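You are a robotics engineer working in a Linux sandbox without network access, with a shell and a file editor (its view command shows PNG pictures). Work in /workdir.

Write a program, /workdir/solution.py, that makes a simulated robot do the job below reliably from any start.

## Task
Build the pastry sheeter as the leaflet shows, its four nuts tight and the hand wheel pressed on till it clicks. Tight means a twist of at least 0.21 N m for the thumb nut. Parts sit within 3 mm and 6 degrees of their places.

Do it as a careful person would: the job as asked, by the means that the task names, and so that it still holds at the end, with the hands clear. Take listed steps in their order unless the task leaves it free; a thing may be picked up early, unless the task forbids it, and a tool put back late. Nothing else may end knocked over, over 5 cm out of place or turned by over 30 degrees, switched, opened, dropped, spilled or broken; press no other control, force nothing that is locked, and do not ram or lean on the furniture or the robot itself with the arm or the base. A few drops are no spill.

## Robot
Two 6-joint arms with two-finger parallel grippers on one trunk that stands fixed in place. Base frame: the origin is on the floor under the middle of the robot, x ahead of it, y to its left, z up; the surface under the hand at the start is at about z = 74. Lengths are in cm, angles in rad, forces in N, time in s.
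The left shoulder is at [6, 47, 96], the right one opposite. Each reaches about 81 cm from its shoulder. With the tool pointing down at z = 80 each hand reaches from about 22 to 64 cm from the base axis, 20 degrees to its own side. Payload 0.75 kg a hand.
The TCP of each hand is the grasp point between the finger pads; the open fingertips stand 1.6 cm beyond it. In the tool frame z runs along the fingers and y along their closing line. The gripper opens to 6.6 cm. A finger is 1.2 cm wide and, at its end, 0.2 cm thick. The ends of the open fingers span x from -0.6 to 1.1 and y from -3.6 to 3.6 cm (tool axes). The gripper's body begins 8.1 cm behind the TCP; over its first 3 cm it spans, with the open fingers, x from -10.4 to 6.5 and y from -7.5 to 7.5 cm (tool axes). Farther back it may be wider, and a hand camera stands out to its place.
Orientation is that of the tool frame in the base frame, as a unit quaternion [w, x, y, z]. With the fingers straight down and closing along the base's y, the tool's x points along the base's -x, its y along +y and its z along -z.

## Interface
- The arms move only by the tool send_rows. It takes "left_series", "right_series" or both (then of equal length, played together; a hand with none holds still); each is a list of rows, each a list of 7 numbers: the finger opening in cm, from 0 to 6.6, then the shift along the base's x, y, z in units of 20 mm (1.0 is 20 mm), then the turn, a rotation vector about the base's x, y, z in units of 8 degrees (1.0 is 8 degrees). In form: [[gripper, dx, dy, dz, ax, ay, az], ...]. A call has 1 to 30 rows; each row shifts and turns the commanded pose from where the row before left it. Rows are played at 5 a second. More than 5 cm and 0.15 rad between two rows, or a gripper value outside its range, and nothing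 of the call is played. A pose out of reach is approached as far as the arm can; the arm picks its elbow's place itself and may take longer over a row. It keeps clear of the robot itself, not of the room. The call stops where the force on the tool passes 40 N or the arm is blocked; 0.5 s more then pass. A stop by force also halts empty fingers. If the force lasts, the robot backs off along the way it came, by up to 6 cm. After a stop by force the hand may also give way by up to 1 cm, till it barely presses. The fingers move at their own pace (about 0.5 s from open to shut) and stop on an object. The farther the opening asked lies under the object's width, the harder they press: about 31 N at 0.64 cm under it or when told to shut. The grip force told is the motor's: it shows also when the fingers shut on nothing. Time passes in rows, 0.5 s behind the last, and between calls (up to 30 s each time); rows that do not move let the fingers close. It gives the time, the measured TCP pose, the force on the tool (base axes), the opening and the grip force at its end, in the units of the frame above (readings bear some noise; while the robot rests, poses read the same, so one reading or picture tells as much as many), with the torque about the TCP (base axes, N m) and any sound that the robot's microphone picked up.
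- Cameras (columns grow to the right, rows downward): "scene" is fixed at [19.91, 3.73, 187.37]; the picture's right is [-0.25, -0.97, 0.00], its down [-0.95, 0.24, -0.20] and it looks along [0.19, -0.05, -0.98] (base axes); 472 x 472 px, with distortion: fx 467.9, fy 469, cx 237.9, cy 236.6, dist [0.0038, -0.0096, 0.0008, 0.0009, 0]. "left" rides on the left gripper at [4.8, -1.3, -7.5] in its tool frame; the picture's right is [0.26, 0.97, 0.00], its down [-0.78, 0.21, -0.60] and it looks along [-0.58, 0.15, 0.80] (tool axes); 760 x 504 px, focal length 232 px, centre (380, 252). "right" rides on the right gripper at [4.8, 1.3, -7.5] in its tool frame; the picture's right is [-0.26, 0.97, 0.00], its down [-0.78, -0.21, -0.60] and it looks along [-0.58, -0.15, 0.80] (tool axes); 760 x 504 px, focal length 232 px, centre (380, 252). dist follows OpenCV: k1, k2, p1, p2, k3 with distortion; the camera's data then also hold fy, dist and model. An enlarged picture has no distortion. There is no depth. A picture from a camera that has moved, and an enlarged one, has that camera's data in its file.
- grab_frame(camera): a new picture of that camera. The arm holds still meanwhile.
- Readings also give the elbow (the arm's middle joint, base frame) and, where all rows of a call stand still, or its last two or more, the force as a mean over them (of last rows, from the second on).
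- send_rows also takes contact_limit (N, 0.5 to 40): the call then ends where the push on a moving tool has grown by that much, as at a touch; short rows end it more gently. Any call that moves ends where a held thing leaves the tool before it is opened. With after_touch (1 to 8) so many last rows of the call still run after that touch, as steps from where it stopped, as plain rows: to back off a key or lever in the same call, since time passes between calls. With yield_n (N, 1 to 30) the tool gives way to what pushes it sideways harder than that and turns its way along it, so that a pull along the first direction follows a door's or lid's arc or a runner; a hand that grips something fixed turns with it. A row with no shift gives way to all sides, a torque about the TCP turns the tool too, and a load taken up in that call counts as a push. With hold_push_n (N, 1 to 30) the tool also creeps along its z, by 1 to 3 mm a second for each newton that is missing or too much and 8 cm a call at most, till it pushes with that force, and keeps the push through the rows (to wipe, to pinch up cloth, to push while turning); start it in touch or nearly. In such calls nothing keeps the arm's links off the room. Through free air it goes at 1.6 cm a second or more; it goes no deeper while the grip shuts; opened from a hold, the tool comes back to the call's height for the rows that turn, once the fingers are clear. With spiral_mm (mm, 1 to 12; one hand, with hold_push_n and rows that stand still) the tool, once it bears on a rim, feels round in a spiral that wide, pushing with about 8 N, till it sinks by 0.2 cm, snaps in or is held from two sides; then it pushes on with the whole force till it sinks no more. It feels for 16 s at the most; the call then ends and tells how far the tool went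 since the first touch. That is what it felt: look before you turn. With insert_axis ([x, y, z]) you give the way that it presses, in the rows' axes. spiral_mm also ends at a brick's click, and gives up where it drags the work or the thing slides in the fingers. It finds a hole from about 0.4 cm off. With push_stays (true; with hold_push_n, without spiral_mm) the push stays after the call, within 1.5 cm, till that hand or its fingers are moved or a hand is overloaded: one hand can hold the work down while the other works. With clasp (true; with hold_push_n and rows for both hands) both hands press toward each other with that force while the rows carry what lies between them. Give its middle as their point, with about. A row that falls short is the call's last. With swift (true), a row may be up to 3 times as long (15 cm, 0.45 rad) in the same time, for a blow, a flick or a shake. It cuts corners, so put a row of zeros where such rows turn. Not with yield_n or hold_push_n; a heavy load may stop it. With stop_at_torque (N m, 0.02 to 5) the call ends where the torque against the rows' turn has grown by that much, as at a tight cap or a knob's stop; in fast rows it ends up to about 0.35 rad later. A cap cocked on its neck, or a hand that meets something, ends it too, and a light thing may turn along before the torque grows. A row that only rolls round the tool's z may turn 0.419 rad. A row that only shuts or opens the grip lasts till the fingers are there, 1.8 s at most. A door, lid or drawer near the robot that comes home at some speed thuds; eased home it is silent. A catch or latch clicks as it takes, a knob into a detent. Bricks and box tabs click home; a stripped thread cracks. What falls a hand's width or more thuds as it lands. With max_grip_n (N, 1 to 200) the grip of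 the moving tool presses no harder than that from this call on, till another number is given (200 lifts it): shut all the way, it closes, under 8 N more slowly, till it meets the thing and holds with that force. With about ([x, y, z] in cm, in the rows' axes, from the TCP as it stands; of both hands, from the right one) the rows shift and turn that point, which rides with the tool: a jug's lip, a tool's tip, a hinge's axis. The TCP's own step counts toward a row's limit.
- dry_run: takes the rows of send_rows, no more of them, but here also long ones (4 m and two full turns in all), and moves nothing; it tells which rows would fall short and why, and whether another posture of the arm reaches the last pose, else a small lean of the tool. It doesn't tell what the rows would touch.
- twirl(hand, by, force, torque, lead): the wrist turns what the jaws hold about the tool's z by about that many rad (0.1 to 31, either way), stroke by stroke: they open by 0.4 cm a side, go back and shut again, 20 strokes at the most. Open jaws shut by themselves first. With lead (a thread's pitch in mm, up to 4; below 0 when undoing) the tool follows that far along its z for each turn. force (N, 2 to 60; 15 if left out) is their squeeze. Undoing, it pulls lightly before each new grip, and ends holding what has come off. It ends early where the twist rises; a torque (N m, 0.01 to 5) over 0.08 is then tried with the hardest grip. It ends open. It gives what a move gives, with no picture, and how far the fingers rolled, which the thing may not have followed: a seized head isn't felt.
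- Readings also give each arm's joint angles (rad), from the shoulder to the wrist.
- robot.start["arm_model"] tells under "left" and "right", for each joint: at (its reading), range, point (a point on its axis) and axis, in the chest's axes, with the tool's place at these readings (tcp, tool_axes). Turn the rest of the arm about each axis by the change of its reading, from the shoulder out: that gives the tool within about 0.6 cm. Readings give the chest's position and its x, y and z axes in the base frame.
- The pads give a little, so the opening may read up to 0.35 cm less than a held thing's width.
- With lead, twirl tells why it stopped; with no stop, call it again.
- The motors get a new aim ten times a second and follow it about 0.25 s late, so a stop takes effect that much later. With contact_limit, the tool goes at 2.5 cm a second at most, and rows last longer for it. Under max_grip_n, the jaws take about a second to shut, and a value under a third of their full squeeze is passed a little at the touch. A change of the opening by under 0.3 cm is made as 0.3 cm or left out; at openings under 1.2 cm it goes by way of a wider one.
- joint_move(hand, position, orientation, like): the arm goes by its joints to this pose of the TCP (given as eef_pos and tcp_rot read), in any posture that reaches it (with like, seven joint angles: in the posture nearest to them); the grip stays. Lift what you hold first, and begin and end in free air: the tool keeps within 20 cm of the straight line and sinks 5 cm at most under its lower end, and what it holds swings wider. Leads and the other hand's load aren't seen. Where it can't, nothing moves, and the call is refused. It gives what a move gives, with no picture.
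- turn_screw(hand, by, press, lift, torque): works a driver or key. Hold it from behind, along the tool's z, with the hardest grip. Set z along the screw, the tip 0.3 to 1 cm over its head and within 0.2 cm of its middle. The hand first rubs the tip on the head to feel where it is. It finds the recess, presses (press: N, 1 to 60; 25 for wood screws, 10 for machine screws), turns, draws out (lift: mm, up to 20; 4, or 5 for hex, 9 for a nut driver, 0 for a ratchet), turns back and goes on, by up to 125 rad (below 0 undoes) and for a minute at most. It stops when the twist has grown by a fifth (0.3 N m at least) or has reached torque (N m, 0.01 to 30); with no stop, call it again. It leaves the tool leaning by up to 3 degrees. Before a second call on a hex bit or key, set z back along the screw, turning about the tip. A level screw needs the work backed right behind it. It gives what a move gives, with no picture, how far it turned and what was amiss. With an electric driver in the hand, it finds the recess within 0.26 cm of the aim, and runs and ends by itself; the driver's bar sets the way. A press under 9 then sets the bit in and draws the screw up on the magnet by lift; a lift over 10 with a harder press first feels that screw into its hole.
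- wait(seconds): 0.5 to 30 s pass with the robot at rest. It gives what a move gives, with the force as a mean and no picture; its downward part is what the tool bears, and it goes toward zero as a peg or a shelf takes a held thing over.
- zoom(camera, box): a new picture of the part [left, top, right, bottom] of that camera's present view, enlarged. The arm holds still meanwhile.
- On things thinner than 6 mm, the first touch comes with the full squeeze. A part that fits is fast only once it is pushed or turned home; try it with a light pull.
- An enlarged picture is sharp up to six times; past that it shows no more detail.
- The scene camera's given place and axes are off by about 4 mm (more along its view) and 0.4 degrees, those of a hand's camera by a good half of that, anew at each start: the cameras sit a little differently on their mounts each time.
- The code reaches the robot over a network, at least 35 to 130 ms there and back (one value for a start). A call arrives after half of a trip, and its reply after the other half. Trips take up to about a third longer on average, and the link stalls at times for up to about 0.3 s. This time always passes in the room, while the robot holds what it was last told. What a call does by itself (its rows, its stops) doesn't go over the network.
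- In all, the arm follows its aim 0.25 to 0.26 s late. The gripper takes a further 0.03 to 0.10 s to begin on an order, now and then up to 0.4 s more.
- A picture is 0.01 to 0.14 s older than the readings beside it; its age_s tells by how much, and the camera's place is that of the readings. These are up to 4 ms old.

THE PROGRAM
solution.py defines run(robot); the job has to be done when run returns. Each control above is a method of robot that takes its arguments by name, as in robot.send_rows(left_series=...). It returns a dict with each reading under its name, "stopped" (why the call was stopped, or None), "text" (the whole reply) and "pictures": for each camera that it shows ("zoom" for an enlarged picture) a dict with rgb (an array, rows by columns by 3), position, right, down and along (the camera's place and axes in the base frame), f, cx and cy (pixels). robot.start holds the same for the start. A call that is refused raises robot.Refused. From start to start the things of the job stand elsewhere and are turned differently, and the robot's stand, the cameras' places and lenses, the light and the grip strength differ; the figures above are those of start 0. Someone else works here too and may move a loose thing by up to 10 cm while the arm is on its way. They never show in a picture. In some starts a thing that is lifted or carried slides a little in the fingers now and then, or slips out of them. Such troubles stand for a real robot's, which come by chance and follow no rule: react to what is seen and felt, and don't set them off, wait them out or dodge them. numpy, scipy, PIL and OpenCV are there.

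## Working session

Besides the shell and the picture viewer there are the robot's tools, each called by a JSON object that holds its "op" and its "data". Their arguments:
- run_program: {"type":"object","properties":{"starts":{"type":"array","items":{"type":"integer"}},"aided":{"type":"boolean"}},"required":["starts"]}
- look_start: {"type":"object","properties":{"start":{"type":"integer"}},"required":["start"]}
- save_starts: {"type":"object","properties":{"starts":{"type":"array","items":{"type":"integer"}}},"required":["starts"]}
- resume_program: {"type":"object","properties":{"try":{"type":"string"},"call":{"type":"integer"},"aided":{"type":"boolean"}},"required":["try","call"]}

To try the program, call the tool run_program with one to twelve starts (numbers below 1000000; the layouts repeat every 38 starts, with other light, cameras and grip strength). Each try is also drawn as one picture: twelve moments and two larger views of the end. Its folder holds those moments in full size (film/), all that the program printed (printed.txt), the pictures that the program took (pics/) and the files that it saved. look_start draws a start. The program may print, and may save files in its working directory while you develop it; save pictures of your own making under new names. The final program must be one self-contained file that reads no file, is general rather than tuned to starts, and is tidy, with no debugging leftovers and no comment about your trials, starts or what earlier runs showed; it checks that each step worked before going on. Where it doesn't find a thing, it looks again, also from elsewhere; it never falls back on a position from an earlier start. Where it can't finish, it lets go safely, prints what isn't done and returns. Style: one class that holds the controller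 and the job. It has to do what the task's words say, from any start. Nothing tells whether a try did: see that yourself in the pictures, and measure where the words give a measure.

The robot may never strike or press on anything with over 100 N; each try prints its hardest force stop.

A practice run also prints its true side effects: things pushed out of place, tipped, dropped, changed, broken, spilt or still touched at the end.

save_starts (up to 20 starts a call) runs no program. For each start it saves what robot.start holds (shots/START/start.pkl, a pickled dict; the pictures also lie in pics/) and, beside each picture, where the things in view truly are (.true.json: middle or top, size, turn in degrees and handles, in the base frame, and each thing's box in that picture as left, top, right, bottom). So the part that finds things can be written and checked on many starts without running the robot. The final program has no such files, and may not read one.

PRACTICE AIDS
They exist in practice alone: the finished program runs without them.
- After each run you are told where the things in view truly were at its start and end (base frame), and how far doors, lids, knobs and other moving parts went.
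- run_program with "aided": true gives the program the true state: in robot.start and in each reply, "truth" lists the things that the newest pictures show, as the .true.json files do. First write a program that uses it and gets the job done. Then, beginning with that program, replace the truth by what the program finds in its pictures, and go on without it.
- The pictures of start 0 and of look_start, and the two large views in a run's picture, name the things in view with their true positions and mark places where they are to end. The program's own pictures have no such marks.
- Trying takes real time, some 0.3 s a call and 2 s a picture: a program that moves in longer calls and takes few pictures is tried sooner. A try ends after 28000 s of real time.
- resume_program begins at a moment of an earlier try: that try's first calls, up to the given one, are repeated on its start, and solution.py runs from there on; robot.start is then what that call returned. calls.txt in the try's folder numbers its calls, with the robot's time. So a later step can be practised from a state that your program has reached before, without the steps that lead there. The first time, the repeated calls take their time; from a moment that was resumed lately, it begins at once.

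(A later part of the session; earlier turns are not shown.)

```bash
cd /workdir && ls && wc -l src/*.py dev/*.py && cat mk.sh && cat src/a_geometry.py src/b_sheeter.py
```

```text
dev
mk.sh
pics
runs
shots
solution.py
src
start0
   281 src/a_geometry.py
   178 src/b_sheeter.py
   363 src/c_vision.py
   185 src/d_planning.py
   184 src/e_motion.py
   239 src/f_looking.py
    82 src/g_choosing.py
   387 src/h_job.py
    33 dev/armfit.py
    27 dev/ba.py
    16 dev/calib.py
    14 dev/diag.py
    14 dev/diag2.py
     9 dev/diag3.py
    59 dev/exp.py
    21 dev/fitall.py
    20 dev/fric.py
    18 dev/gm.py
  1899 dev/job.py
    27 dev/kin.py
    29 dev/main_drop.py
    12 dev/main_flow.py
    12 dev/maps.py
    34 dev/meas.py
    31 dev/meas2.py
    90 dev/mock.py
    22 dev/models.py
    11 dev/mont.py
     6 dev/mv.py
    26 dev/nutfit.py
    45 dev/nutfit2.py
     8 dev/nutlib.py
    29 dev/parts.py
     0 dev/probe_self.py
    14 dev/slips.py
     9 dev/sub.py
    27 dev/tfind.py
    54 dev/tplan.py
    17 dev/views.py
   141 dev/vis.py
    28 dev/wfit.py
   110 dev/wrap.py
  4811 total
#!/bin/sh
cat /workdir/src/[a-z]_*.py > /workdir/dev/job.py
"""Builds the pastry sheeter with both arms.

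Every part is an edge model that is fitted to the pictures.  The arms calibrate
themselves on the sheeter's base, and each grasp, hand-over and insertion is
chosen for reach and clearance.  Lengths are in cm, poses are 4 x 4 matrices.
"""
import heapq
import re
from functools import lru_cache
from itertools import islice, product
from types import SimpleNamespace as Record

import cv2
import numpy as np
from scipy.optimize import least_squares
from scipy.spatial import ConvexHull
from scipy.spatial.transform import Rotation

TABLE, FAR_EDGE = 74.0, 61.0
WORK_AREA = ((17.0, 79.0), (-66.0, 54.0))
UP = np.array([0.0, 0.0, 1.0])
inverse = np.linalg.inv
length = np.linalg.norm


# ---------------------------------------------------------------- poses

def frame(rotation=np.eye(3), position=(0, 0, 0)):
    pose = np.eye(4)
    pose[:3, :3], pose[:3, 3] = rotation, position
    return pose


def shift(x, y, z):
    return frame(position=(x, y, z))


def spin(axis, angle):
    """Turn about axis 0, 1 or 2 by one angle or an array of them, in rad."""
    pose = np.tile(np.eye(4), np.shape(angle) + (1, 1))
    i, j = (axis + 1) % 3, (axis + 2) % 3
    pose[..., i, i] = pose[..., j, j] = np.cos(angle)
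    pose[..., j, i], pose[..., i, j] = np.sin(angle), -np.sin(angle)
    return pose


def turn(axis, degrees):
    return spin(axis, np.radians(degrees))


def lifted(pose, height, way=UP):
    """The pose moved along a direction by one distance or an array of them."""
    moved = pose + np.zeros(np.shape(height) + (1, 1))
    moved[..., :3, 3] += np.multiply.outer(height, way)
    return moved


def carry(pose, points):
    return points @ np.swapaxes(pose[..., :3, :3], -1, -2) + pose[..., None, :3, 3]


def to_vector(pose):
    return np.r_[Rotation.from_matrix(pose[:3, :3]).as_rotvec(), pose[:3, 3]]


def to_pose(vector):
    return frame(Rotation.from_rotvec(vector[:3]).as_matrix(), vector[3:])


def apart(a, b):
    """Distance and angle (degrees) between two poses."""
    step = to_vector(inverse(a) @ b)
    return length(step[3:]), np.degrees(length(step[:3]))


def pointing_down(direction):
    """The smallest turn that makes a direction point down."""
    axis = np.cross(direction, -UP) + (1e-9, 0, 0)
    return to_pose(np.r_[axis / length(axis) * np.arctan2(length(axis), -direction[2]), 0, 0, 0])


def upright(pose, height):
    """The level pose with the same heading, at the given height."""
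    return shift(*pose[:2, 3], height) @ spin(2, np.arctan2(pose[1, 0], pose[0, 0]))


# ---------------------------------------------------------------- the arms

SHOULDER = {"left": np.array([6.0, 47.0, 96.0]), "right": np.array([6.0, -47.0, 96.0])}
JOINT_SIGNS = {"left": np.array([-1, 1, 1, -1, 1, -1]), "right": np.ones(6)}
UPPER_ARM, FOREARM, HAND_LENGTH = (5.955, 0.0, 30.0), 30.0, 19.98
JOINT_LIMITS = np.array([[-2.0, -1.2, 0.5, -2.6, 0.3, -2.95], [2.0, 1.2, 2.9, 2.6, 2.1, 2.95]])
JOINT_LEVERS = np.array([50.0, 50.0, 35.0, 20.0, 20.0, 8.0])
ARM_ERRORS = np.r_[np.radians([1.5, 1.5, 1.5, 4, 4, 4, 0.3, 0.3, 0.3]), 0.25, 0.25, 0.25]  # joints, camera mount
FULL_STRETCH = 59.2
FINGERS_DOWN = turn(1, 180)
PAD = np.array([0.25, 0.0, 0.9])
WIDEST = 6.6


def arm_frames(side, joints):
    """Poses of the elbow, the wrist and the tool."""
    q = np.moveaxis(joints, -1, 0)
    elbow = shift(*SHOULDER[side]) @ spin(2, q[0]) @ spin(1, q[1]) @ shift(*UPPER_ARM)
    wrist = elbow @ spin(1, q[2]) @ shift(0, 0, FOREARM) @ spin(2, q[3]) @ spin(1, q[4])
    return elbow, wrist, wrist @ spin(2, q[5]) @ shift(0, 0, HAND_LENGTH)


def tool_at(side, joints):
    return arm_frames(side, joints)[2]


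def joints_for(side, tool, limit=FULL_STRETCH + 0.4):
    """Joint angles for tool poses, and the stretch from shoulder to wrist that they ask for."""
    x, y, z = np.moveaxis(tool[..., :3, 3] - HAND_LENGTH * tool[..., :3, 2] - SHOULDER[side], -1, 0)
    upper, crook = length(UPPER_ARM), np.arctan2(UPPER_ARM[0], UPPER_ARM[2])
    waist, stretch = np.arctan2(y, x), np.sqrt(x * x + y * y + z * z)
    bend = np.arccos((np.clip(stretch, 5, limit) ** 2 - upper ** 2 - FOREARM ** 2) / (2 * upper * FOREARM))
    pitch = np.arctan2(np.hypot(x, y), z) - np.arctan2(FOREARM * np.sin(bend), upper + FOREARM * np.cos(bend))
    rest = spin(1, -pitch - bend) @ spin(2, -waist) @ tool
    joints = (waist, pitch - crook, bend + crook, np.arctan2(rest[..., 1, 2], rest[..., 0, 2]),
              np.arccos(np.clip(rest[..., 2, 2], -1, 1)), np.arctan2(rest[..., 2, 1], -rest[..., 2, 0]))
    return np.stack(joints, -1), stretch


def joint_play(side, joints, load):
    """Middle and half width of the band in which a joint's command may lie without moving it."""
    places = [pose[:3, 3] - SHOULDER[side] for pose in arm_frames(side, joints)]
    elbow, wrist, tool = (p[0] * np.cos(joints[0]) + p[1] * np.sin(joints[0]) for p in places)
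    on_shoulder = 0.30 * elbow + 0.25 * wrist + (0.09 + 0.5 * load) * tool
    on_elbow = 0.14 * (wrist - elbow) + (0.05 + 0.5 * load) * (tool - elbow)
    middle = np.array([0, -on_shoulder, -on_elbow, 0, 0, 0])
    half = np.array([2.8, 8 + 0.5 * abs(on_shoulder), 4.5 + 0.6 * abs(on_elbow), 3.5, 4.5, 2.5])
    return middle / 1000, half / 1000


# ---------------------------------------------------------------- shapes

def sketch(**fields):
    """A shape: visible edges (points, tangents, radii, weights) and convex solids (planes, corners, dots)."""
    empty = dict(points=(0, 3), tangents=(0, 3), radii=(0,), weights=(0,),
                 planes=(0, 10, 4), bounds=(0, 4), corners=(0, 3), dots=(0, 3))
    return Record(**{name: np.asarray(fields.get(name, np.zeros(size)), float) for name, size in empty.items()})


def join(*shapes):
    return Record(**{name: np.concatenate([vars(s)[name] for s in shapes]) for name in vars(sketch())})


def moved(shape, pose):
    rotation = pose[:3, :3].T
    normals = shape.planes[..., :3] @ rotation
    offsets = shape.planes[..., 3:] - normals @ pose[:3, 3:]
    return sketch(points=carry(pose, shape.points), tangents=shape.tangents @ rotation, radii=shape.radii,
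                  weights=shape.weights, planes=np.concatenate([normals, offsets], -1),
                  bounds=np.c_[carry(pose, shape.bounds[:, :3]), shape.bounds[:, 3]],
                  corners=carry(pose, shape.corners), dots=carry(pose, shape.dots))


def line(a, b, radius=0.0, weight=1.0):
    """A straight edge; with a radius, one outline of the cylinder round it."""
    a, b = np.asarray(a, float), np.asarray(b, float)
    size = length(b - a)
    count = int(size / (0.2 + size / 100)) + 1
    return sketch(points=a + np.outer((np.arange(count) + 0.5) / count, b - a), radii=[radius] * count,
                  tangents=[(b - a) / size] * count, weights=[weight] * count)


def ring(centre, axis, radius, arc=(0, 360), weight=1.0):
    count = int(max(18, radius * 30) * (arc[1] - arc[0]) / 360)
    turns = turn(axis, arc[0] + (np.arange(count) + 0.5) / count * (arc[1] - arc[0]))
    return sketch(points=centre + radius * turns[:, :3, (axis + 1) % 3], tangents=turns[:, :3, (axis + 2) % 3],
                  radii=[0] * count, weights=[weight] * count)


def solid(first, second):
    """The convex body between two polygons with the same number of corners."""
    corners = np.r_[first, second].astype(float)
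    planes = ConvexHull(corners).equations
    planes = planes[np.unique(planes.round(4) + 0.0, axis=0, return_index=True)[1]]
    ends = zip(np.r_[first, first, second], np.r_[second, np.roll(first, 1, 0), np.roll(second, 1, 0)])
    dots = np.concatenate([np.linspace(a, b, int(length(b - a) / 0.9) + 2) for a, b in ends])
    middle = corners.mean(0)
    return sketch(planes=[np.resize(planes, (10, 4))], corners=np.resize(corners, (16, 3)),
                  dots=np.unique(dots, axis=0), bounds=[np.r_[middle, length(corners - middle, axis=1).max()]])


def rectangle(xs, ys, z):
    return np.array([(xs[0], ys[0], z), (xs[1], ys[0], z), (xs[1], ys[1], z), (xs[0], ys[1], z)])


def slab(xs, ys, zs):
    return solid(rectangle(xs, ys, zs[0]), rectangle(xs, ys, zs[1]))


def box(xs, ys, zs):
    low, high = rectangle(xs, ys, zs[0]), rectangle(xs, ys, zs[1])
    ends = zip(np.r_[low, low, high], np.r_[high, np.roll(low, 1, 0), np.roll(high, 1, 0)])
    return join(solid(low, high), *(line(a, b) for a, b in ends))


def rod(centre, axis, radius, span, rims=(None, None), weight=1.0):
    """A cylinder; rims gives the radii of the rings seen at its ends (0: none, None: its own)."""
    ends = [np.array(centre, float) + along * np.eye(3)[axis] for along in span]
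    octagon = radius * turn(axis, np.arange(8) * 45)[:, :3, (axis + 1) % 3]
    rings = [ring(end, axis, rim or radius, weight=weight) for end, rim in zip(ends, rims) if rim != 0]
    outlines = [line(*ends, sign * radius, weight) for sign in (1, -1)]
    return join(solid(ends[0] + octagon, ends[1] + octagon), *rings, *outlines)


def drilled(size, holes, radius):
    x, y, z = size
    return join(box((-x / 2, x / 2), (-y / 2, y / 2), (0, z)),
                *(ring((*hole, level), 2, radius) for hole in holes for level in (0, z)))


def bearing_block(height, grooves):
    shape = drilled((8.0, 2.0, height), [(2.8, 0), (-2.8, 0)], 0.48)
    for level in grooves:
        cut = (np.abs(shape.points[:, 0]) < 0.65) & (np.abs(shape.points[:, 2] - level) < 0.1)
        shape.weights[cut] = 0
        arc = (90, 270) if level else (-90, 90)
        shape = join(shape, *(ring((0, y, level), 1, 0.625, arc, 2) for y in (1, -1)),
                     *(line((x, -1, level), (x, 1, level)) for x in (0.625, -0.625)))
    return shape


def roller(stub):
    extension = [rod((0, 0, 0), 0, 0.6, (9.8, stub), (0, None), 4)] if stub > 9.8 else []
    return join(rod((0, 0, 0), 0, 2.0, (-7.5, 7.5)), rod((0, 0, 0), 0, 0.6, (-9.8, -7.5), (None, 0), 2),
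                rod((0, 0, 0), 0, 0.6, (7.5, 9.8), (0, 0 if extension else None), 2), *extension)


@lru_cache
def gripper(opening):
    half = opening / 2
    pieces = [slab((-2.8, 2.5), (-7.6, 7.6), (-10.3, -7.4)), slab((4.0, 6.4), (-2.4, 2.4), (-9.2, -6.9)),
              slab((-7.5, 2.0), (-2.0, 2.0), (-14.0, -11.0)), slab((-3.5, 3.5), (-3.5, 3.5), (-23.0, -14.0)),
              solid(*(np.array([(-10.5, y, -9.4), (-6.0, y, -11.0), (-7.5, y, -14.0), (-11.4, y, -12.3)])
                      for y in (-2.3, 2.3)))]
    for sign in (1, -1):
        root = sign * (half + 0.35), sign * (half + 2.75)
        tip = rectangle((-0.4, 0.9), (sign * half, sign * (half + 0.22)), 1.6)
        pieces += [solid(tip, rectangle((-2.4, 2.6), root, -4.0)), slab((-2.8, 2.8), root, (-7.4, -4.0))]
    return join(*pieces)


def filled(shape):
    """Points along a shape's edges and across its middle."""
    return np.r_[shape.dots, shape.dots * (1, 0.33, 1)]


def depth_outside(points, planes):
    """How far each point lies outside the nearest of the solids."""
    flat = planes.transpose(1, 0, 2).reshape(-1, 4).astype(np.float32)
    heights = flat[:, :3] @ points.T.astype(np.float32) + flat[:, 3:]
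    return heights.reshape(10, len(planes), -1).max(0).min(0)


def off_the_robot(points):
    """How far points lie outside the zone that the robot keeps free round its platform and its shoulders."""
    x, y, z = np.moveaxis(points, -1, 0)
    return np.minimum(np.maximum(x - 18.5, z - 84.4), np.maximum(np.hypot(x - 6, np.abs(y) - 47) - 9.8, z - 104))


def clearance(shape, poses, world, care=3.0):
    """The gap between the shape at each pose and the world's solids, the table or the robot, at most care."""
    dots = carry(poses, shape.dots)
    gaps = np.minimum(np.minimum(dots[..., 2] - TABLE, off_the_robot(dots)), care)
    low, high = dots.min((0, 1)) - care, dots.max((0, 1)) + care
    middles, radii = world.bounds[:, :3], world.bounds[:, 3]
    near = length(middles - np.clip(middles, low, high), axis=1) < radii
    if near.any():
        inside = dots[..., 2] < world.corners[:, 2].max() + care
        gaps[inside] = np.minimum(gaps[inside], depth_outside(dots[inside], world.planes[near]))
    gaps = gaps.min(1)
    others = world.dots[((world.dots > low) & (world.dots < high)).all(1)][::2]
    if len(others):
        local = carry(inverse(poses), others).reshape(-1, 3)
        gaps = np.minimum(gaps, depth_outside(local, shape.planes).reshape(len(poses), -1).min(1))
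    return gaps


# ---------------------------------------------------------------- the sheeter

PLATE, SUPPORT_TOP, THREAD_FOOT, POST_TOP = 1.3, 6.9, 12.9, 14.25
THREAD_LENGTH, PITCH = 0.75, 0.125
FINE_LEANS = range(-50, 51, 5)
POSTS = list(product((8.8, -8.8), (2.8, -2.8)))


def sheeter_base():
    """The base; its feed side, with the long pegs, is towards -y and its hand wheel towards +x."""
    pieces = [box((-10.95, 10.95), (-8.95, 8.95), (0, PLATE))]
    for x, y in POSTS:
        pieces += [rod((x, y, 0), 2, 0.395, (PLATE, POST_TOP - 0.1), (0, 0)), ring((x, y, POST_TOP), 2, 0.29)]
    for x, (y, top) in product((6.0, -6.0), ((-5.5, 8.7), (5.5, 7.3))):
        pieces.append(box((x - 0.67, x + 0.67), (y - 2.47, y + 2.47), (PLATE, SUPPORT_TOP - 0.03)))
        for peg in (y - 1.5, y + 1.5):
            pieces += [rod((x, peg, 0), 2, 0.29, (SUPPORT_TOP, top - 0.1), (0, 0), 2),
                       ring((x, peg, top), 2, 0.22, weight=2)]
    return join(*pieces)


def hand_wheel():
    return join(rod((0, 0, 0), 2, 3.6, (0, 0.78)), ring((0, 0, 0), 2, 0.63),
                rod((0, 0, 0), 2, 1.2, (0.78, 2.8), (None, 0)), ring((0, 0, 3.0), 2, 1.0),
                rod((2.7, 0, 0), 2, 0.7, (0.78, 4.8), (None, 0), 2), ring((2.7, 0, 5.1), 2, 0.4))


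def thumb_nut():
    return join(rod((0, 0, 0), 2, 1.385, (0.51, 1.5), (1.365, 1.353)), ring((0, 0, 1.5), 2, 0.48, weight=2),
                rod((0, 0, 0), 2, 0.78, (0, 0.51), (None, 0), 0.3), ring((0, 0, 0), 2, 0.46))


def grasps(points, width, yaws=(0, 180), leans=range(-50, 51, 10), heft=0.1):
    """Tool poses in a part's frame that put the pads on the points, leaning about the closing line."""
    return [Record(pose=shift(*point) @ turn(2, yaw) @ turn(1, lean) @ FINGERS_DOWN @ shift(*-PAD), width=width,
                   cost=heft * point[0] ** 2, square=None, final=True, sink=0.0)
            for point, yaw, lean in product(points, yaws, leans)]


def fingertip_level(tool, opening):
    return carry(tool, gripper(opening).corners[-64:])[:, 2].min()


def askew(holds, tilts=range(-24, 25, 8), yaws=range(-28, 29, 14)):
    """Grasps that meet a part at an angle.  They reach farther, but only serve to bring it nearer."""
    turned = []
    for grasp, tilt, yaw in product(holds, tilts, yaws):
        pad, degrees = carry(grasp.pose, PAD[None])[0], np.hypot(tilt, yaw)
        slant = to_pose(np.r_[np.radians(tilt) * np.cross(grasp.pose[:3, 1], UP), pad])
        pose, width = slant @ turn(2, yaw) @ shift(*-pad) @ grasp.pose, round(grasp.width + degrees / 25, 1)
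        rise = min(fingertip_level(grasp.pose, width), 0.3) - fingertip_level(pose, width + 1.2)
        if degrees:
            turned.append(Record(pose=lifted(pose, max(rise, 0)), width=width, square=grasp.pose, final=False,
                                 cost=grasp.cost + 2 + (tilt / 10) ** 2 + (yaw / 18) ** 2, sink=0.0))
    return turned


def lying(shape, roll, pitch=0):
    """The pose in which a shape rests with its middle over the origin, rolled about its length or stood on end."""
    turned = turn(1, pitch) @ turn(0, roll)
    corners = carry(turned, shape.corners)
    return shift(*-corners[:16, :2].mean(0), -corners[:, 2].min()) @ turned


def fallen(stance, holds):
    """Grasps, given for a part as it lies in a stance, that only serve to stand it up again."""
    back = inverse(stance)
    return [Record(**{**vars(grasp), "pose": back @ grasp.pose, "final": False,
                      "square": None if grasp.square is None else back @ grasp.square}) for grasp in holds]


def kind(name, shape, colour, holds, count=2, alike=turn(2, [0, 180]), headings=(0,), rests=((0,),), rescues=(),
         stand=None, mass=0.05):
    """A kind of part.

    alike are the turns that leave it the same, and headings those that leave only its outline the same.  Its first
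    stance is the one in which it is laid out; rescues are further grasps for when it has fallen.
    """
    stances = [shift(0, 0, -stand.corners[:, 2].min())] if stand else []
    return Record(name=name, shape=shape, colour=colour, grasps=holds, count=count, alike=alike, headings=headings,
                  stances=stances + [lying(shape, *rest) for rest in rests], rescues=list(rescues), stand=stand,
                  mass=mass)


def block_kind(colour, height, grooves):
    shape = bearing_block(height, grooves)
    points = [(x, 0, height - 1.0) for x in (-3.2, -1.6, 0, 1.6, 3.2)]
    holds = grasps(points, 2.0, leans=FINE_LEANS) + askew(grasps(points[1:4:2], 2.0))
    across = grasps([(x, 0, 1.3) for x in (-3, -1.6, 1.6, 3)], height)
    across += askew(grasps([(0, 0, 1.3)], height), (-14, 0, 14), (-14, 0, 14))
    rests = [(0,), (90,), (0, 90)] + [(-90,), (180,)] * (len(grooves) == 1)
    return kind(colour + " block", shape, colour, holds, rests=rests,
                rescues=fallen(lying(shape, 90), across) + fallen(lying(shape, 180), holds))


def roller_kind(name, stub):
    cradle = join(*(slab((x - 0.7, x + 0.7), (-3.8, 3.8), (-3.0, 0.8)) for x in (8.4, -8.4)))
    ends = (0,) if stub > 9.8 else (0, 180)
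    alike = np.array([turn(2, end) @ turn(0, roll) for end in ends for roll in range(0, 360, 10)])
    holds = grasps([(x, 0, 0.25) for x in (-3, -1.5, 0, 1.5, 3)], 4.0, heft=0.4)
    return kind(name, roller(stub), "steel", holds, 1, alike, stand=cradle, mass=0.3)


def bed_kind():
    """A bed that lies flat on the table is pinched with the fingertips sunk down to the table."""
    holds = grasps([(x, 0, 0.35) for x in (-6, -4.5, -3, -1.5, 0, 1.5, 3, 4.5, 6)], 5.8, heft=0.25)
    holds += askew(holds, (0,), (-10, 10))
    for grasp in grasps([(x, 0, 0) for x in (-1.5, 0, 1.5)], 5.8, heft=0.5):
        pose = lifted(grasp.pose, 0.4 - fingertip_level(grasp.pose, 5.8))
        holds.append(Record(**{**vars(grasp), "pose": pose, "sink": 0.4, "cost": grasp.cost + 3 + 20 * pose[0, 2] ** 2}))
    rack = join(slab((-4.8, 4.8), (-4.5, 4.5), (-1.15, -0.7)),
                *(slab((x - 0.7, x + 0.7), (-4.5, 4.5), (-1.15, 0)) for x in (4, -4)))
    return kind("dough bed", drilled((14.8, 5.8, 0.5), list(product((6, -6), (1.5, -1.5))), 0.38), "steel", holds,
                stand=rack, mass=0.1)


def guide_kind():
    shape = drilled((5.4, 1.4, 1.8), [(1.5, 0), (-1.5, 0)], 0.38)
    ends = grasps([(0, 0, 1.2)], 5.4, (90, 270), FINE_LEANS)
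    holds = grasps([(x, 0, 1.2) for x in (-2, -1, 0, 1, 2)], 1.4, leans=FINE_LEANS) + ends
    holds += askew(grasps([(0, 0, 1.2)], 1.4, leans=FINE_LEANS)) + askew(ends, (-7, 0, 7), range(-16, 17, 8))
    across = grasps([(0, 0, 1.15)], 1.8)
    rescues = across + askew(across) + grasps([(0, -0.35, 1.15)], 5.4, (90, 270))
    return kind("dough guide", shape, "yellow", holds, rests=[(0,), (90,)], rescues=fallen(lying(shape, 90), rescues))


def wheel_kind():
    rescues = [grasp for stance in turn(0, 90) @ turn(2, np.arange(-225, 46, 30))
               for grasp in fallen(stance, grasps([(0, -0.39, 2.8)], 0.78, leans=(-30, 0, 30)))]
    return kind("hand wheel", hand_wheel(), "black", grasps([(0, 0, 2.0)], 2.35, range(0, 360, 30), range(-40, 41, 10)),
                1, turn(2, [0]), range(0, 360, 12), [(0,), (180,)], rescues, mass=0.1)


def nut_kind():
    shape, holds = thumb_nut(), grasps([(0, 0, 1.15)], 2.75, (0,), FINE_LEANS)
    rescues = (fallen(lying(shape, 180), holds) + fallen(lying(shape, 0, 90), grasps([(0, 0, 1.4)], 2.75))
               + fallen(lying(shape, 90), grasps([(0, 0.25, 1.4)], 1.5)))
    return kind("thumb nut", shape, "yellow", holds, 4, turn(2, np.arange(0, 360, 15)), rests=[(0,), (90,), (180,)],
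                rescues=rescues, mass=0.0)


BASE = kind("base", sheeter_base(), "green", [], 1, turn(2, [0]), (0, 180))
BRIDGE = kind("bridge plate", join(drilled((20.0, 8.0, 0.6), POSTS, 0.48), box((-3.9, 3.9), (-0.75, 0.75), (0.6, 3.0))),
              "green", grasps([(x, 0, 1.8) for x in (-2.4, -1.2, 0, 1.2, 2.4)], 1.5, heft=0.4), 1, mass=0.2)
BED, GUIDE, WHEEL, NUT = bed_kind(), guide_kind(), wheel_kind(), nut_kind()
LONG_ROLLER, SHORT_ROLLER = roller_kind("long-axle roller", 12.8), roller_kind("short-axle roller", 9.8)
BLACK, RED, WHITE = block_kind("black", 4.2, [4.2]), block_kind("red", 4.4, [0, 4.4]), block_kind("white", 2.4, [0])
KINDS = (BASE, BRIDGE, BED, LONG_ROLLER, SHORT_ROLLER, WHEEL, RED, BLACK, WHITE, GUIDE, NUT)


def seat(part, pose, entry, fall=0.0, way=UP, free=None, tilts=(0,)):
    """A part's place on the base.

    It meets its pins entry before it and may be let go up to fall before it.  Where the arm does not reach otherwise,
    it may be set on the pins at one of the tilts, and then rights itself.
    """
    turns = part.alike if free is None else free
    slants = shift(0, 0, 0.15) @ turn(0, tilts) @ shift(0, 0, -0.15)
    return Record(kind=part, pose=pose, entry=entry, fall=fall, way=np.array(way, float),
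                  poses=(pose @ slants[:, None] @ turns).reshape(-1, 4, 4), tilts=np.repeat(np.abs(tilts), len(turns)))


def block_seats(part, level):
    return [seat(part, shift(x, 0, level) @ turn(2, 90), POST_TOP - level, min(4.0, THREAD_FOOT - level - 0.6))
            for x in (8.8, -8.8)]


SEATS = [seat(BED, shift(0, 5.5, SUPPORT_TOP), 0.4, tilts=(0, -5, 5)),
         seat(BED, shift(0, -5.5, SUPPORT_TOP), 1.8, 0.6, tilts=(0, -5, 5, -10, 10)),
         *(seat(GUIDE, shift(x, -5.5, 7.4) @ turn(2, 90), 1.3, 0.3, tilts=range(-16, 17, 4)) for x in (6, -6)),
         *block_seats(BLACK, PLATE), seat(LONG_ROLLER, shift(0, 0, PLATE + 4.2), 4.0, 3.0),
         *block_seats(RED, PLATE + 4.2), seat(SHORT_ROLLER, shift(0, 0, PLATE + 8.6), 2.0, 1.0),
         *block_seats(WHITE, PLATE + 8.6), seat(BRIDGE, shift(0, 0, PLATE + 11.0), POST_TOP - PLATE - 11.0),
         *(seat(NUT, shift(x, y, THREAD_FOOT + THREAD_LENGTH), 0.6) for x, y in POSTS),
         seat(WHEEL, shift(10.8, 0, PLATE + 4.2) @ turn(1, 90), 2.0, way=(1, 0, 0),
              free=turn(2, np.arange(0, 360, 15)))]
```

```bash
cd /workdir && cat src/c_vision.py
```

```text
# ---------------------------------------------------------------- pictures

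def camera_pose(picture):
    u, _, v = np.linalg.svd(np.c_[picture["right"], picture["down"], picture["along"]])
    return frame(u @ v, picture["position"])


def make_view(rgb, focal, centre, pose):
    """A picture ready for measuring; its blockers, in the camera's axes, hide whatever lies behind them."""
    image = cv2.GaussianBlur(rgb.astype(np.float32), (0, 0), 0.9)
    grain = length(image[::3, 2:] - image[::3, :-2], axis=2)
    return Record(rgb=rgb, image=image, focal=focal, centre=np.array(centre) - 0.5, pose=pose, blockers=sketch(),
                  size=np.array(rgb.shape[1::-1]), noise=max(0.25, np.median(grain[grain > 0])), fields={})


def pixels(view, points):
    """Where points, given in the camera's axes, appear."""
    return points[..., :2] / np.maximum(points[..., 2:], 0.1) * view.focal + view.centre


def sample(image, places):
    return cv2.remap(image, places.astype(np.float32), None, cv2.INTER_LINEAR, borderMode=cv2.BORDER_REPLICATE)


def hidden(points, shape):
    """Which points lie behind the shape's solids; both are in the camera's axes."""
    rays = points / length(points, axis=1, keepdims=True)
    middles, radii = shape.bounds[:, :3], shape.bounds[:, 3]
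    point, body = np.nonzero((middles ** 2).sum(1) - np.maximum(rays @ middles.T, 0) ** 2 < radii ** 2)
    planes = shape.planes[body]
    slope = np.einsum("ijk,ik->ij", planes[..., :3], points[point]) + 1e-9
    crossing = -(planes[..., 3] + 0.02) / slope
    enters, leaves = np.where(slope < 0, crossing, 0).max(1), np.where(slope > 0, crossing, 1).min(1)
    behind = np.zeros(len(points), bool)
    behind[point[np.maximum(enters, 0) < np.minimum(leaves, 1)]] = True
    return behind


def visible_edges(view, shape, pose):
    """The edge points of a shape that the view shows, with their pixels and their normals there."""
    local = moved(shape, inverse(view.pose) @ pose)
    sideways = np.cross(local.tangents, -local.points)
    distance = length(sideways, axis=1, keepdims=True) + 1e-9
    sideways /= distance
    radii = local.radii[:, None]
    sine = np.minimum(np.abs(radii) / distance, 1)
    points = (local.points + radii * sideways * np.sqrt(1 - sine ** 2)
              + np.abs(radii) * sine * np.cross(sideways, local.tangents))
    places, depth = pixels(view, points), np.maximum(points[:, 2:], 0.1)
    along = local.tangents[:, :2] - points[:, :2] * local.tangents[:, 2:] / depth
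    foreshortening = length(along, axis=1)
    shown = np.flatnonzero((depth[:, 0] > 2) & (foreshortening > 0.15) & (local.weights > 0)
                           & (places > 3).all(1) & (places < view.size - 4).all(1))
    for blockers in (local, view.blockers):
        shown = shown[~hidden(points[shown], blockers)]
    along = along[shown] / foreshortening[shown, None]
    return Record(points=points[shown], places=places[shown], along=along, normals=along[:, ::-1] * (-1, 1),
                  weights=local.weights[shown], span=0.12 * view.focal * foreshortening[shown] / depth[shown, 0])


def edge_peaks(view, edges, reach):
    """Offsets and strengths of the picture's edges across each edge point."""
    steps = np.arange(-reach - 2, reach + 3)
    width = np.linspace(-1, 1, 5)[:, None] * (edges.along * np.clip(edges.span, 0.7, 4)[:, None])[:, None]
    grid = (edges.places[:, None] + steps[:, None] * edges.normals[:, None])[:, :, None] + width[:, None]
    profile = sample(view.image, grid.reshape(len(grid), -1, 2)).reshape(len(grid), -1, 5, 3).mean(2)
    slope = length(profile[:, 2:] - profile[:, :-2], axis=2)
    before, here, after = slope[:, :-2], slope[:, 1:-1], slope[:, 2:]
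    peak = (here > before) & (here >= after)
    offsets = steps[2:-2] + np.where(peak, 0.5 * (before - after) / np.minimum(before - 2 * here + after, -1e-6), 0)
    strength = np.where(peak, np.maximum(here - 1.2 * view.noise, 0), 0)
    return offsets, strength / (strength + 4 * view.noise + 3)


def doubt(turns, shifts, axes=np.eye(4)):
    """Weight matrix of a pose known to so many degrees and cm about and along the given axes."""
    both = np.kron(np.eye(2), axes[:3, :3])
    return both @ np.diag(np.r_[np.radians(turns) * np.ones(3), shifts * np.ones(3)] ** -2.0) @ both.T


def nudged(pose, step):
    """The pose turned about its own origin and shifted, in the room's axes."""
    return frame(to_pose(step)[:3, :3] @ pose[:3, :3], pose[:3, 3] + step[3:])


def step_between(a, b):
    return np.r_[to_vector(b @ inverse(a))[:3], b[:3, 3] - a[:3, 3]]


def fit(view, shape, pose, prior, reaches=(10, 5, 3), expected=None):
    """Draw a shape onto the picture's edges.  The score is the share of its edges that were found."""
    expected = pose if expected is None else expected
    for reach in reaches:
        edges = visible_edges(view, shape, pose)
        if len(edges.points) < 15:
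            return Record(pose=expected, score=0.0, seen=0, weight=prior)
        offsets, strengths = edge_peaks(view, edges, reach)
        x, depth = edges.points, edges.points[:, 2:]
        pull = view.focal / depth * np.c_[edges.normals, -(edges.normals * x[:, :2]).sum(1, keepdims=True) / depth]
        pull = pull @ view.pose[:3, :3].T
        jacobian = np.c_[np.cross(carry(view.pose, x) - pose[:3, 3], pull), pull]
        back, step = step_between(pose, expected), np.zeros(6)
        for spread in np.geomspace(reach / 2, max(0.8, reach / 6), 6):
            belief = strengths * np.exp(-0.5 * ((offsets - (jacobian @ step)[:, None]) / spread) ** 2)
            total = belief.sum(1)
            weighted = jacobian.T * (0.25 * edges.weights * total / (total + 0.15) / spread ** 2)
            weight = weighted @ jacobian + prior
            step = np.linalg.solve(weight, weighted @ ((belief * offsets).sum(1) / (total + 1e-9)) + prior @ back)
        pose = nudged(pose, step)
    found = (strengths * np.exp(-0.5 * ((offsets - (jacobian @ step)[:, None]) / 1.2) ** 2)).max(1)
    return Record(pose=pose, score=np.average(found, weights=edges.weights), seen=len(found), weight=weight)


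def edge_directions(image, noise):
    """Strength (0 to 1) and direction of the edge at each pixel."""
    gx, gy = cv2.Sobel(image, -1, 1, 0, scale=0.25), cv2.Sobel(image, -1, 0, 1, scale=0.25)
    doubled = (gx * gx - gy * gy).sum(2), 2 * (gx * gy).sum(2)
    strength = np.maximum(np.sqrt(np.hypot(*doubled)) - noise, 0)
    return strength / (strength + 4 * noise + 6), 0.5 * np.arctan2(doubled[1], doubled[0])


def edge_field(view, slack):
    """For each of eight directions, how strong an edge lies within slack pixels."""
    if slack not in view.fields:
        image = cv2.GaussianBlur(view.image, (0, 0), 0.5 + slack / 5) * (1 + slack / 8)
        strength, angle = edge_directions(image, view.noise)
        disc = cv2.getStructuringElement(cv2.MORPH_ELLIPSE, (2 * slack + 1,) * 2)
        layers = (cv2.dilate(strength * np.cos(angle - k * np.pi / 8) ** 8, disc) for k in range(8))
        view.fields[slack] = np.stack([cv2.GaussianBlur(layer, (0, 0), 0.3 + slack / 2) for layer in layers])
    return view.fields[slack]


def credit(shape, seen):
    """How much a match counts when only so many of a shape's edge points are seen."""
    return np.interp(seen / len(shape.points), (0.05, 0.35), (0.4, 1))


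def fits_near(view, shape, poses, span, prior, plane=np.eye(3)[:2], tries=4, pitch=0.15):
    """Fits of a shape that lies near one of the poses, shifted by up to span within the plane."""
    scale = view.focal / length(view.pose[:3, 3] - poses[0][:3, 3])
    pitch = max(pitch, 3 / scale, span / 20)
    slack = int(np.clip(round(0.6 * pitch * scale), 1, 10))
    field, ticks = edge_field(view, slack), np.arange(-int(span / pitch), int(span / pitch) + 1) * pitch
    shifts = np.stack(np.meshgrid(ticks, ticks), -1).reshape(-1, 2) @ plane
    guesses = []
    for pose in poses:
        edges = visible_edges(view, shape, pose)
        if len(edges.points) < 15:
            continue
        some = np.linspace(0, len(edges.points) - 1, min(len(edges.points), 240)).astype(int)
        direction = np.rint(np.arctan2(*edges.normals[some].T[::-1]) / np.pi * 8).astype(int) % 8
        places = np.rint(pixels(view, edges.points[some] + (shifts @ view.pose[:3, :3])[:, None])).astype(int)
        places = np.clip(places, 0, view.size - 1)
        scores = field[direction, places[..., 1], places[..., 0]].mean(1).reshape(len(ticks), -1)
        scores *= credit(shape, len(edges.points))
        tops = np.flatnonzero(scores >= cv2.dilate(scores, np.ones((3, 3))))
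        guesses += [(scores.flat[k], shift(*shifts[k]) @ pose) for k in tops]
    guesses.sort(key=lambda guess: -guess[0])
    reaches = (5 * slack + 6, 3 * slack + 4, 7, 4, 3)
    return ([fit(view, shape, pose, prior, reaches) for _, pose in guesses[:tries]]
            or [Record(pose=poses[0], score=0.0, seen=0, weight=prior)])


def locate(*arguments, **options):
    return max(fits_near(*arguments, **options), key=lambda found: found.score)


# ---------------------------------------------------------------- finding parts on the table

CELL = 0.2
GROUND = np.stack(np.meshgrid(*(np.arange(*span, CELL) for span in WORK_AREA), indexing="ij"), -1)
ON_TABLE, LEVEL, ANYHOW = doubt((0.6, 0.6, 20), (2, 2, 0.5)), doubt((0.5, 0.5, 10), (2, 2, 0.15)), doubt(8, 0.6)


def cell_of(points):
    cells = np.clip((points[..., :2] - GROUND[0, 0]) / CELL, 0, np.subtract(GROUND.shape[:2], 1))
    return tuple(np.moveaxis(cells.astype(int), -1, 0))


def from_above(view, height):
    """The work area as a map, taking all that is seen to lie at the given height."""
    places = pixels(view, carry(inverse(view.pose), np.dstack([GROUND, np.full(GROUND.shape[:2], height)])))
    return sample(view.image, places) * ((places > 0) & (places < view.size)).all(-1, keepdims=True)


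def colours(image, table):
    """How much each pixel looks like each material, from 0 to 1, judged against the table's colour."""
    ratio = np.log((image + 4) / (table + 4))
    light, red, blue = ratio.mean(-1), ratio[..., 0] - ratio[..., 1], ratio[..., 2] - ratio[..., 1]
    grey = np.interp(np.hypot(red, blue), (0.15, 0.3), (1, 0))
    return {"red": np.interp(red - np.maximum(-blue, 0), (0.1, 0.35), (0, 1)),
            "yellow": np.interp(-blue - np.maximum(red, 0), (0.1, 0.35), (0, 1)),
            "green": np.interp(-red, (0.08, 0.22), (0, 1)),
            "black": grey * np.interp(light, (-0.55, -0.2), (1, 0)),
            "white": grey * np.interp(light, (-0.8, -0.4, 0.15), (0, 0.5, 1)),
            "steel": grey * np.interp(light, (-1.4, -0.8), (0, 1)),
            "wood": np.interp(np.minimum(red, -blue), (0.04, 0.14), (0, 1)) * np.interp(red, (0.6, 0.8), (1, 0)),
            "table": grey * np.interp(light, (-0.65, -0.45, 0.3, 0.45), (0, 1, 1, 0))}


def outline(shape, pose, flatten, size):
    """A mask of what a shape covers; flatten takes points in the room to the mask's columns and rows."""
    mask = np.zeros(size, np.uint8)
    corners = np.rint(16 * flatten(carry(pose, shape.corners))).astype(np.int32)
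    for polygon in corners.reshape(len(shape.planes), -1, 2):
        cv2.fillConvexPoly(mask, cv2.convexHull(polygon), 255, cv2.LINE_AA, 4)
    return mask.astype(np.float32) / 255


def footprint(shape, pose, eye=(0, 0, 1e6)):
    """The map cells that a shape covers, seen from straight above or from a given place."""
    def flatten(points):
        ground = eye + (points - eye) * (TABLE - eye[2]) / (points[:, 2:] - eye[2])
        return (ground[:, :2] - GROUND[0, 0])[:, ::-1] / CELL
    return outline(shape, pose, flatten, GROUND.shape[:2]) > 0.5


def silhouette_kernels(shape, pose, ray, level, half):
    """Weights for both edge layers, its own colour and the colour round it, of a shape seen along a ray."""
    mask = outline(shape, pose, lambda p: (p - (p[:, 2:] - level) * ray / ray[2])[:, 1::-1] / CELL + half,
                   (2 * half + 1,) * 2)
    soft = cv2.GaussianBlur(mask, (0, 0), 1.2)
    gx, gy = cv2.Sobel(soft, -1, 1, 0), cv2.Sobel(soft, -1, 0, 1)
    slope = np.hypot(gx, gy) + 1e-6
    rim = cv2.dilate(mask, np.ones((7, 7))) - mask
    return ((gx * gx - gy * gy) / slope / slope.sum(), 2 * gx * gy / slope / slope.sum(),
            0.5 * mask / mask.sum() - 0.15 * rim / rim.sum(), 0.4 * rim / rim.sum())


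def on_stand(part, pose):
    return part.stand is not None and abs(pose[2, 3] - TABLE - part.stances[0][2, 3]) < 0.5


def likely_places(view, part, rest, table, free):
    """Poses at which a part's silhouette and colour match the map, the best first."""
    body = sketch(planes=part.shape.planes[:1], corners=part.shape.corners[:16])
    corners = carry(rest, body.corners)
    level, extent = corners[:, 2].mean(), length(corners[:, :2], axis=1).max()
    image = from_above(view, level)
    strength, angle = edge_directions(image, 1.5 * view.noise)
    looks = colours(image, table)
    layers = np.float32([strength * np.cos(2 * angle), strength * np.sin(2 * angle), looks[part.colour],
                         looks["wood" if on_stand(part, rest) else "table"]])
    half = int((extent + np.ptp(corners[:, 2])) / CELL) + 5
    layers = np.pad(layers, ((0, 0), (half, half), (half, half)))
    yaws = [0.0] if (part is NUT or part is WHEEL) and abs(rest[2, 2]) > 0.9 else np.arange(0, np.pi, 0.6 / extent)
    best, heading = np.zeros(free.shape), np.zeros(free.shape)
    rows, columns = 155, 150
    for i, j in product(range(0, free.shape[0], rows), range(0, free.shape[1], columns)):
        patch = np.s_[i:i + rows, j:j + columns]
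        around = layers[:, i:i + rows + 2 * half, j:j + columns + 2 * half]
        if not (around[2, half:-half, half:-half] * free[patch] > 0.5).any():
            continue
        ray = np.r_[GROUND[patch].mean((0, 1)), level] - view.pose[:3, 3]
        for yaw in yaws:
            kernels = silhouette_kernels(body, spin(2, yaw) @ rest, ray, level, half)
            score = sum(cv2.matchTemplate(layer, kernel, cv2.TM_CCORR) for layer, kernel in zip(around, kernels))
            heading[patch][score > best[patch]] = yaw
            best[patch] = np.maximum(best[patch], score)
    best *= free
    tops = np.argwhere((best >= cv2.dilate(best, np.ones((11, 11)))) & (best > 0.45))
    return [shift(*GROUND[i, j], 0) @ spin(2, heading[i, j]) @ rest
            for i, j in sorted(tops, key=lambda cell: -best[tuple(cell)])]


def colour_match(view, part, pose, tone, ground):
    """How well a part shows its own colour, and one of the ground's colours round it; tone is the table's."""
    corners = part.shape.corners[:16]
    middle = corners.mean(0)
    spokes = np.r_[corners, (corners + np.roll(corners, 1, 0)) / 2, (corners + np.roll(corners, 8, 0)) / 2] - middle
    inner = (middle + spokes * np.linspace(0.3, 0.8, 4)[:, None, None]).reshape(-1, 3)
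    outer = middle + spokes + 1.2 * spokes / length(spokes, axis=1, keepdims=True)
    shares = []
    for points, names in ((inner, [part.colour]), (outer, ground)):
        points = carry(inverse(view.pose) @ pose, points)
        shown = ~hidden(points, view.blockers)
        looks = colours(sample(view.image, pixels(view, points)[None]), tone)
        shares.append(np.max([looks[name][0] for name in names], 0)[shown].sum() / max(shown.sum(), 1))
    return np.interp(shares[0], (0.1, 0.7), (0.3, 1)) * np.interp(shares[1], (0.1, 0.55), (0.5, 1))


def poses_round(pose, degrees):
    """The pose turned about the upright through its own origin."""
    return shift(*pose[:3, 3]) @ turn(2, list(degrees)) @ frame(pose[:3, :3])


def recognise(view, part, pose, table, span=0.8, headings=(0,)):
    """Fit a part that rests near a pose; the score counts both its edges and its colour."""
    found = locate(view, part.shape, poses_round(pose, headings), span, ON_TABLE, tries=3)
    ground = ["table"] if not on_stand(part, pose) else ["table", "wood"] if part is BED else ["wood"]
    found.score *= colour_match(view, part, found.pose, table[cell_of(pose[:3, 3])], ground)
    return found


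def height_map(world):
    heights = np.full(GROUND.shape[:2], TABLE, np.float32)
    for corners in sorted(world.corners.reshape(-1, 16, 3), key=lambda corners: corners[:, 2].max()):
        cv2.fillConvexPoly(heights, cv2.convexHull(np.int32(np.c_[cell_of(corners)[::-1]])), corners[:, 2].max())
    return heights


def resting_poses(part, centre, radius, heights):
    """Poses round a point in which a part would lie on, or lean against, whatever stands there."""
    ticks = np.arange(-radius, radius + 0.1, 1.5)
    spots = centre[:2] + [spot for spot in product(ticks, ticks) if length(spot) < radius + 1]
    rolls, pitches = np.mgrid[-48:49:8, -48:49:8].reshape(2, -1)
    middle, poses = part.shape.corners[:16].mean(0), []
    for stance, heading in product(part.stances[bool(part.stand):], range(0, 180 if len(part.alike) == 2 else 360, 12)):
        leaning = turn(2, heading) @ turn(1, pitches) @ turn(0, rolls) @ frame(stance[:3, :3]) @ shift(*-middle)
        dots = carry(leaning, filled(part.shape)[::2])
        for spot in spots:
            levels = (heights[cell_of(dots[..., :2] + spot)] - dots[..., 2]).max(1)
            lowest = np.argmin(levels + 0.008 * np.hypot(rolls, pitches))
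            poses.append(shift(*spot, levels[lowest]) @ leaning[lowest])
    return poses


def make_out(view, part, centre, radius, world):
    """Fit a part that has come to rest near a point, in any stance and on anything."""
    heights, image = height_map(world), from_above(view, TABLE)
    bare = image[image.any(-1) & (heights == TABLE)]
    fits = fits_near(view, part.shape, resting_poses(part, centre, radius, heights), 0.85, ANYHOW, tries=24, pitch=0.4)
    for found in fits:
        match = colour_match(view, part, found.pose, np.median(bare, 0), ["steel", "wood", "green"]) if len(bare) else 1
        found.score *= credit(part.shape, found.seen) * np.sqrt(match)
    return max(fits, key=lambda found: found.score)


def find(view, part, rest, count, table, free):
    """Fits of a kind of part on the map's free cells, the best first and none overlapping another."""
    fits = [recognise(view, part, pose, table, 1.2, part.headings)
            for pose in likely_places(view, part, rest, table, free)[:2 * count + 6]]
    free, chosen = free.copy(), []
    for found in sorted(fits, key=lambda found: -found.score):
        mask = footprint(part.shape, found.pose)
        if found.score > 0.25 and mask.any() and free[mask].mean() > 0.8:
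            free[mask] = False
            chosen.append(found)
    return chosen[:count]


def stub_evidence(view, pose):
    """How much the picture looks like an axle where a roller's long stub would be."""
    grid = np.array(list(product(np.linspace(10.5, 12.4, 12), np.linspace(-1.1, 1.1, 15), (0,))))
    strip = sample(view.image, pixels(view, carry(inverse(view.pose) @ pose, grid)).reshape(12, 15, 2))
    return length(np.diff(np.median(np.log(strip + 10), 0), axis=0), axis=1).sum()


def counter_top(view):
    """Maps of the table's colour and of the cells that show bare table."""
    image = from_above(view, TABLE)
    middle = (np.abs(GROUND - (45, -8)) < (15, 42)).all(-1) & image.any(-1)
    typical = np.median(image[middle], 0) if middle.any() else np.full(3, 128.0)
    smooth = (colours(image, typical)["steel"] > 0.5) & (edge_directions(image, 1.5 * view.noise)[0] < 0.45)
    _, labels = cv2.connectedComponents(cv2.erode(smooth.astype(np.uint8), np.ones((3, 3))), connectivity=4)
    sizes = np.bincount(labels[middle], minlength=labels.max() + 1)
    sizes[0] = 0
    bare = sizes[labels] > 0.15 * sizes.max()
    known = np.float32(np.dstack([image, np.ones(bare.shape)]) * bare[..., None])
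    spread = cv2.GaussianBlur(known, (0, 0), 10) + 0.05 * cv2.GaussianBlur(known, (0, 0), 40) + 1e-4 * np.r_[typical, 1]
    return np.float32(spread[..., :3] / spread[..., 3:]), bare
```

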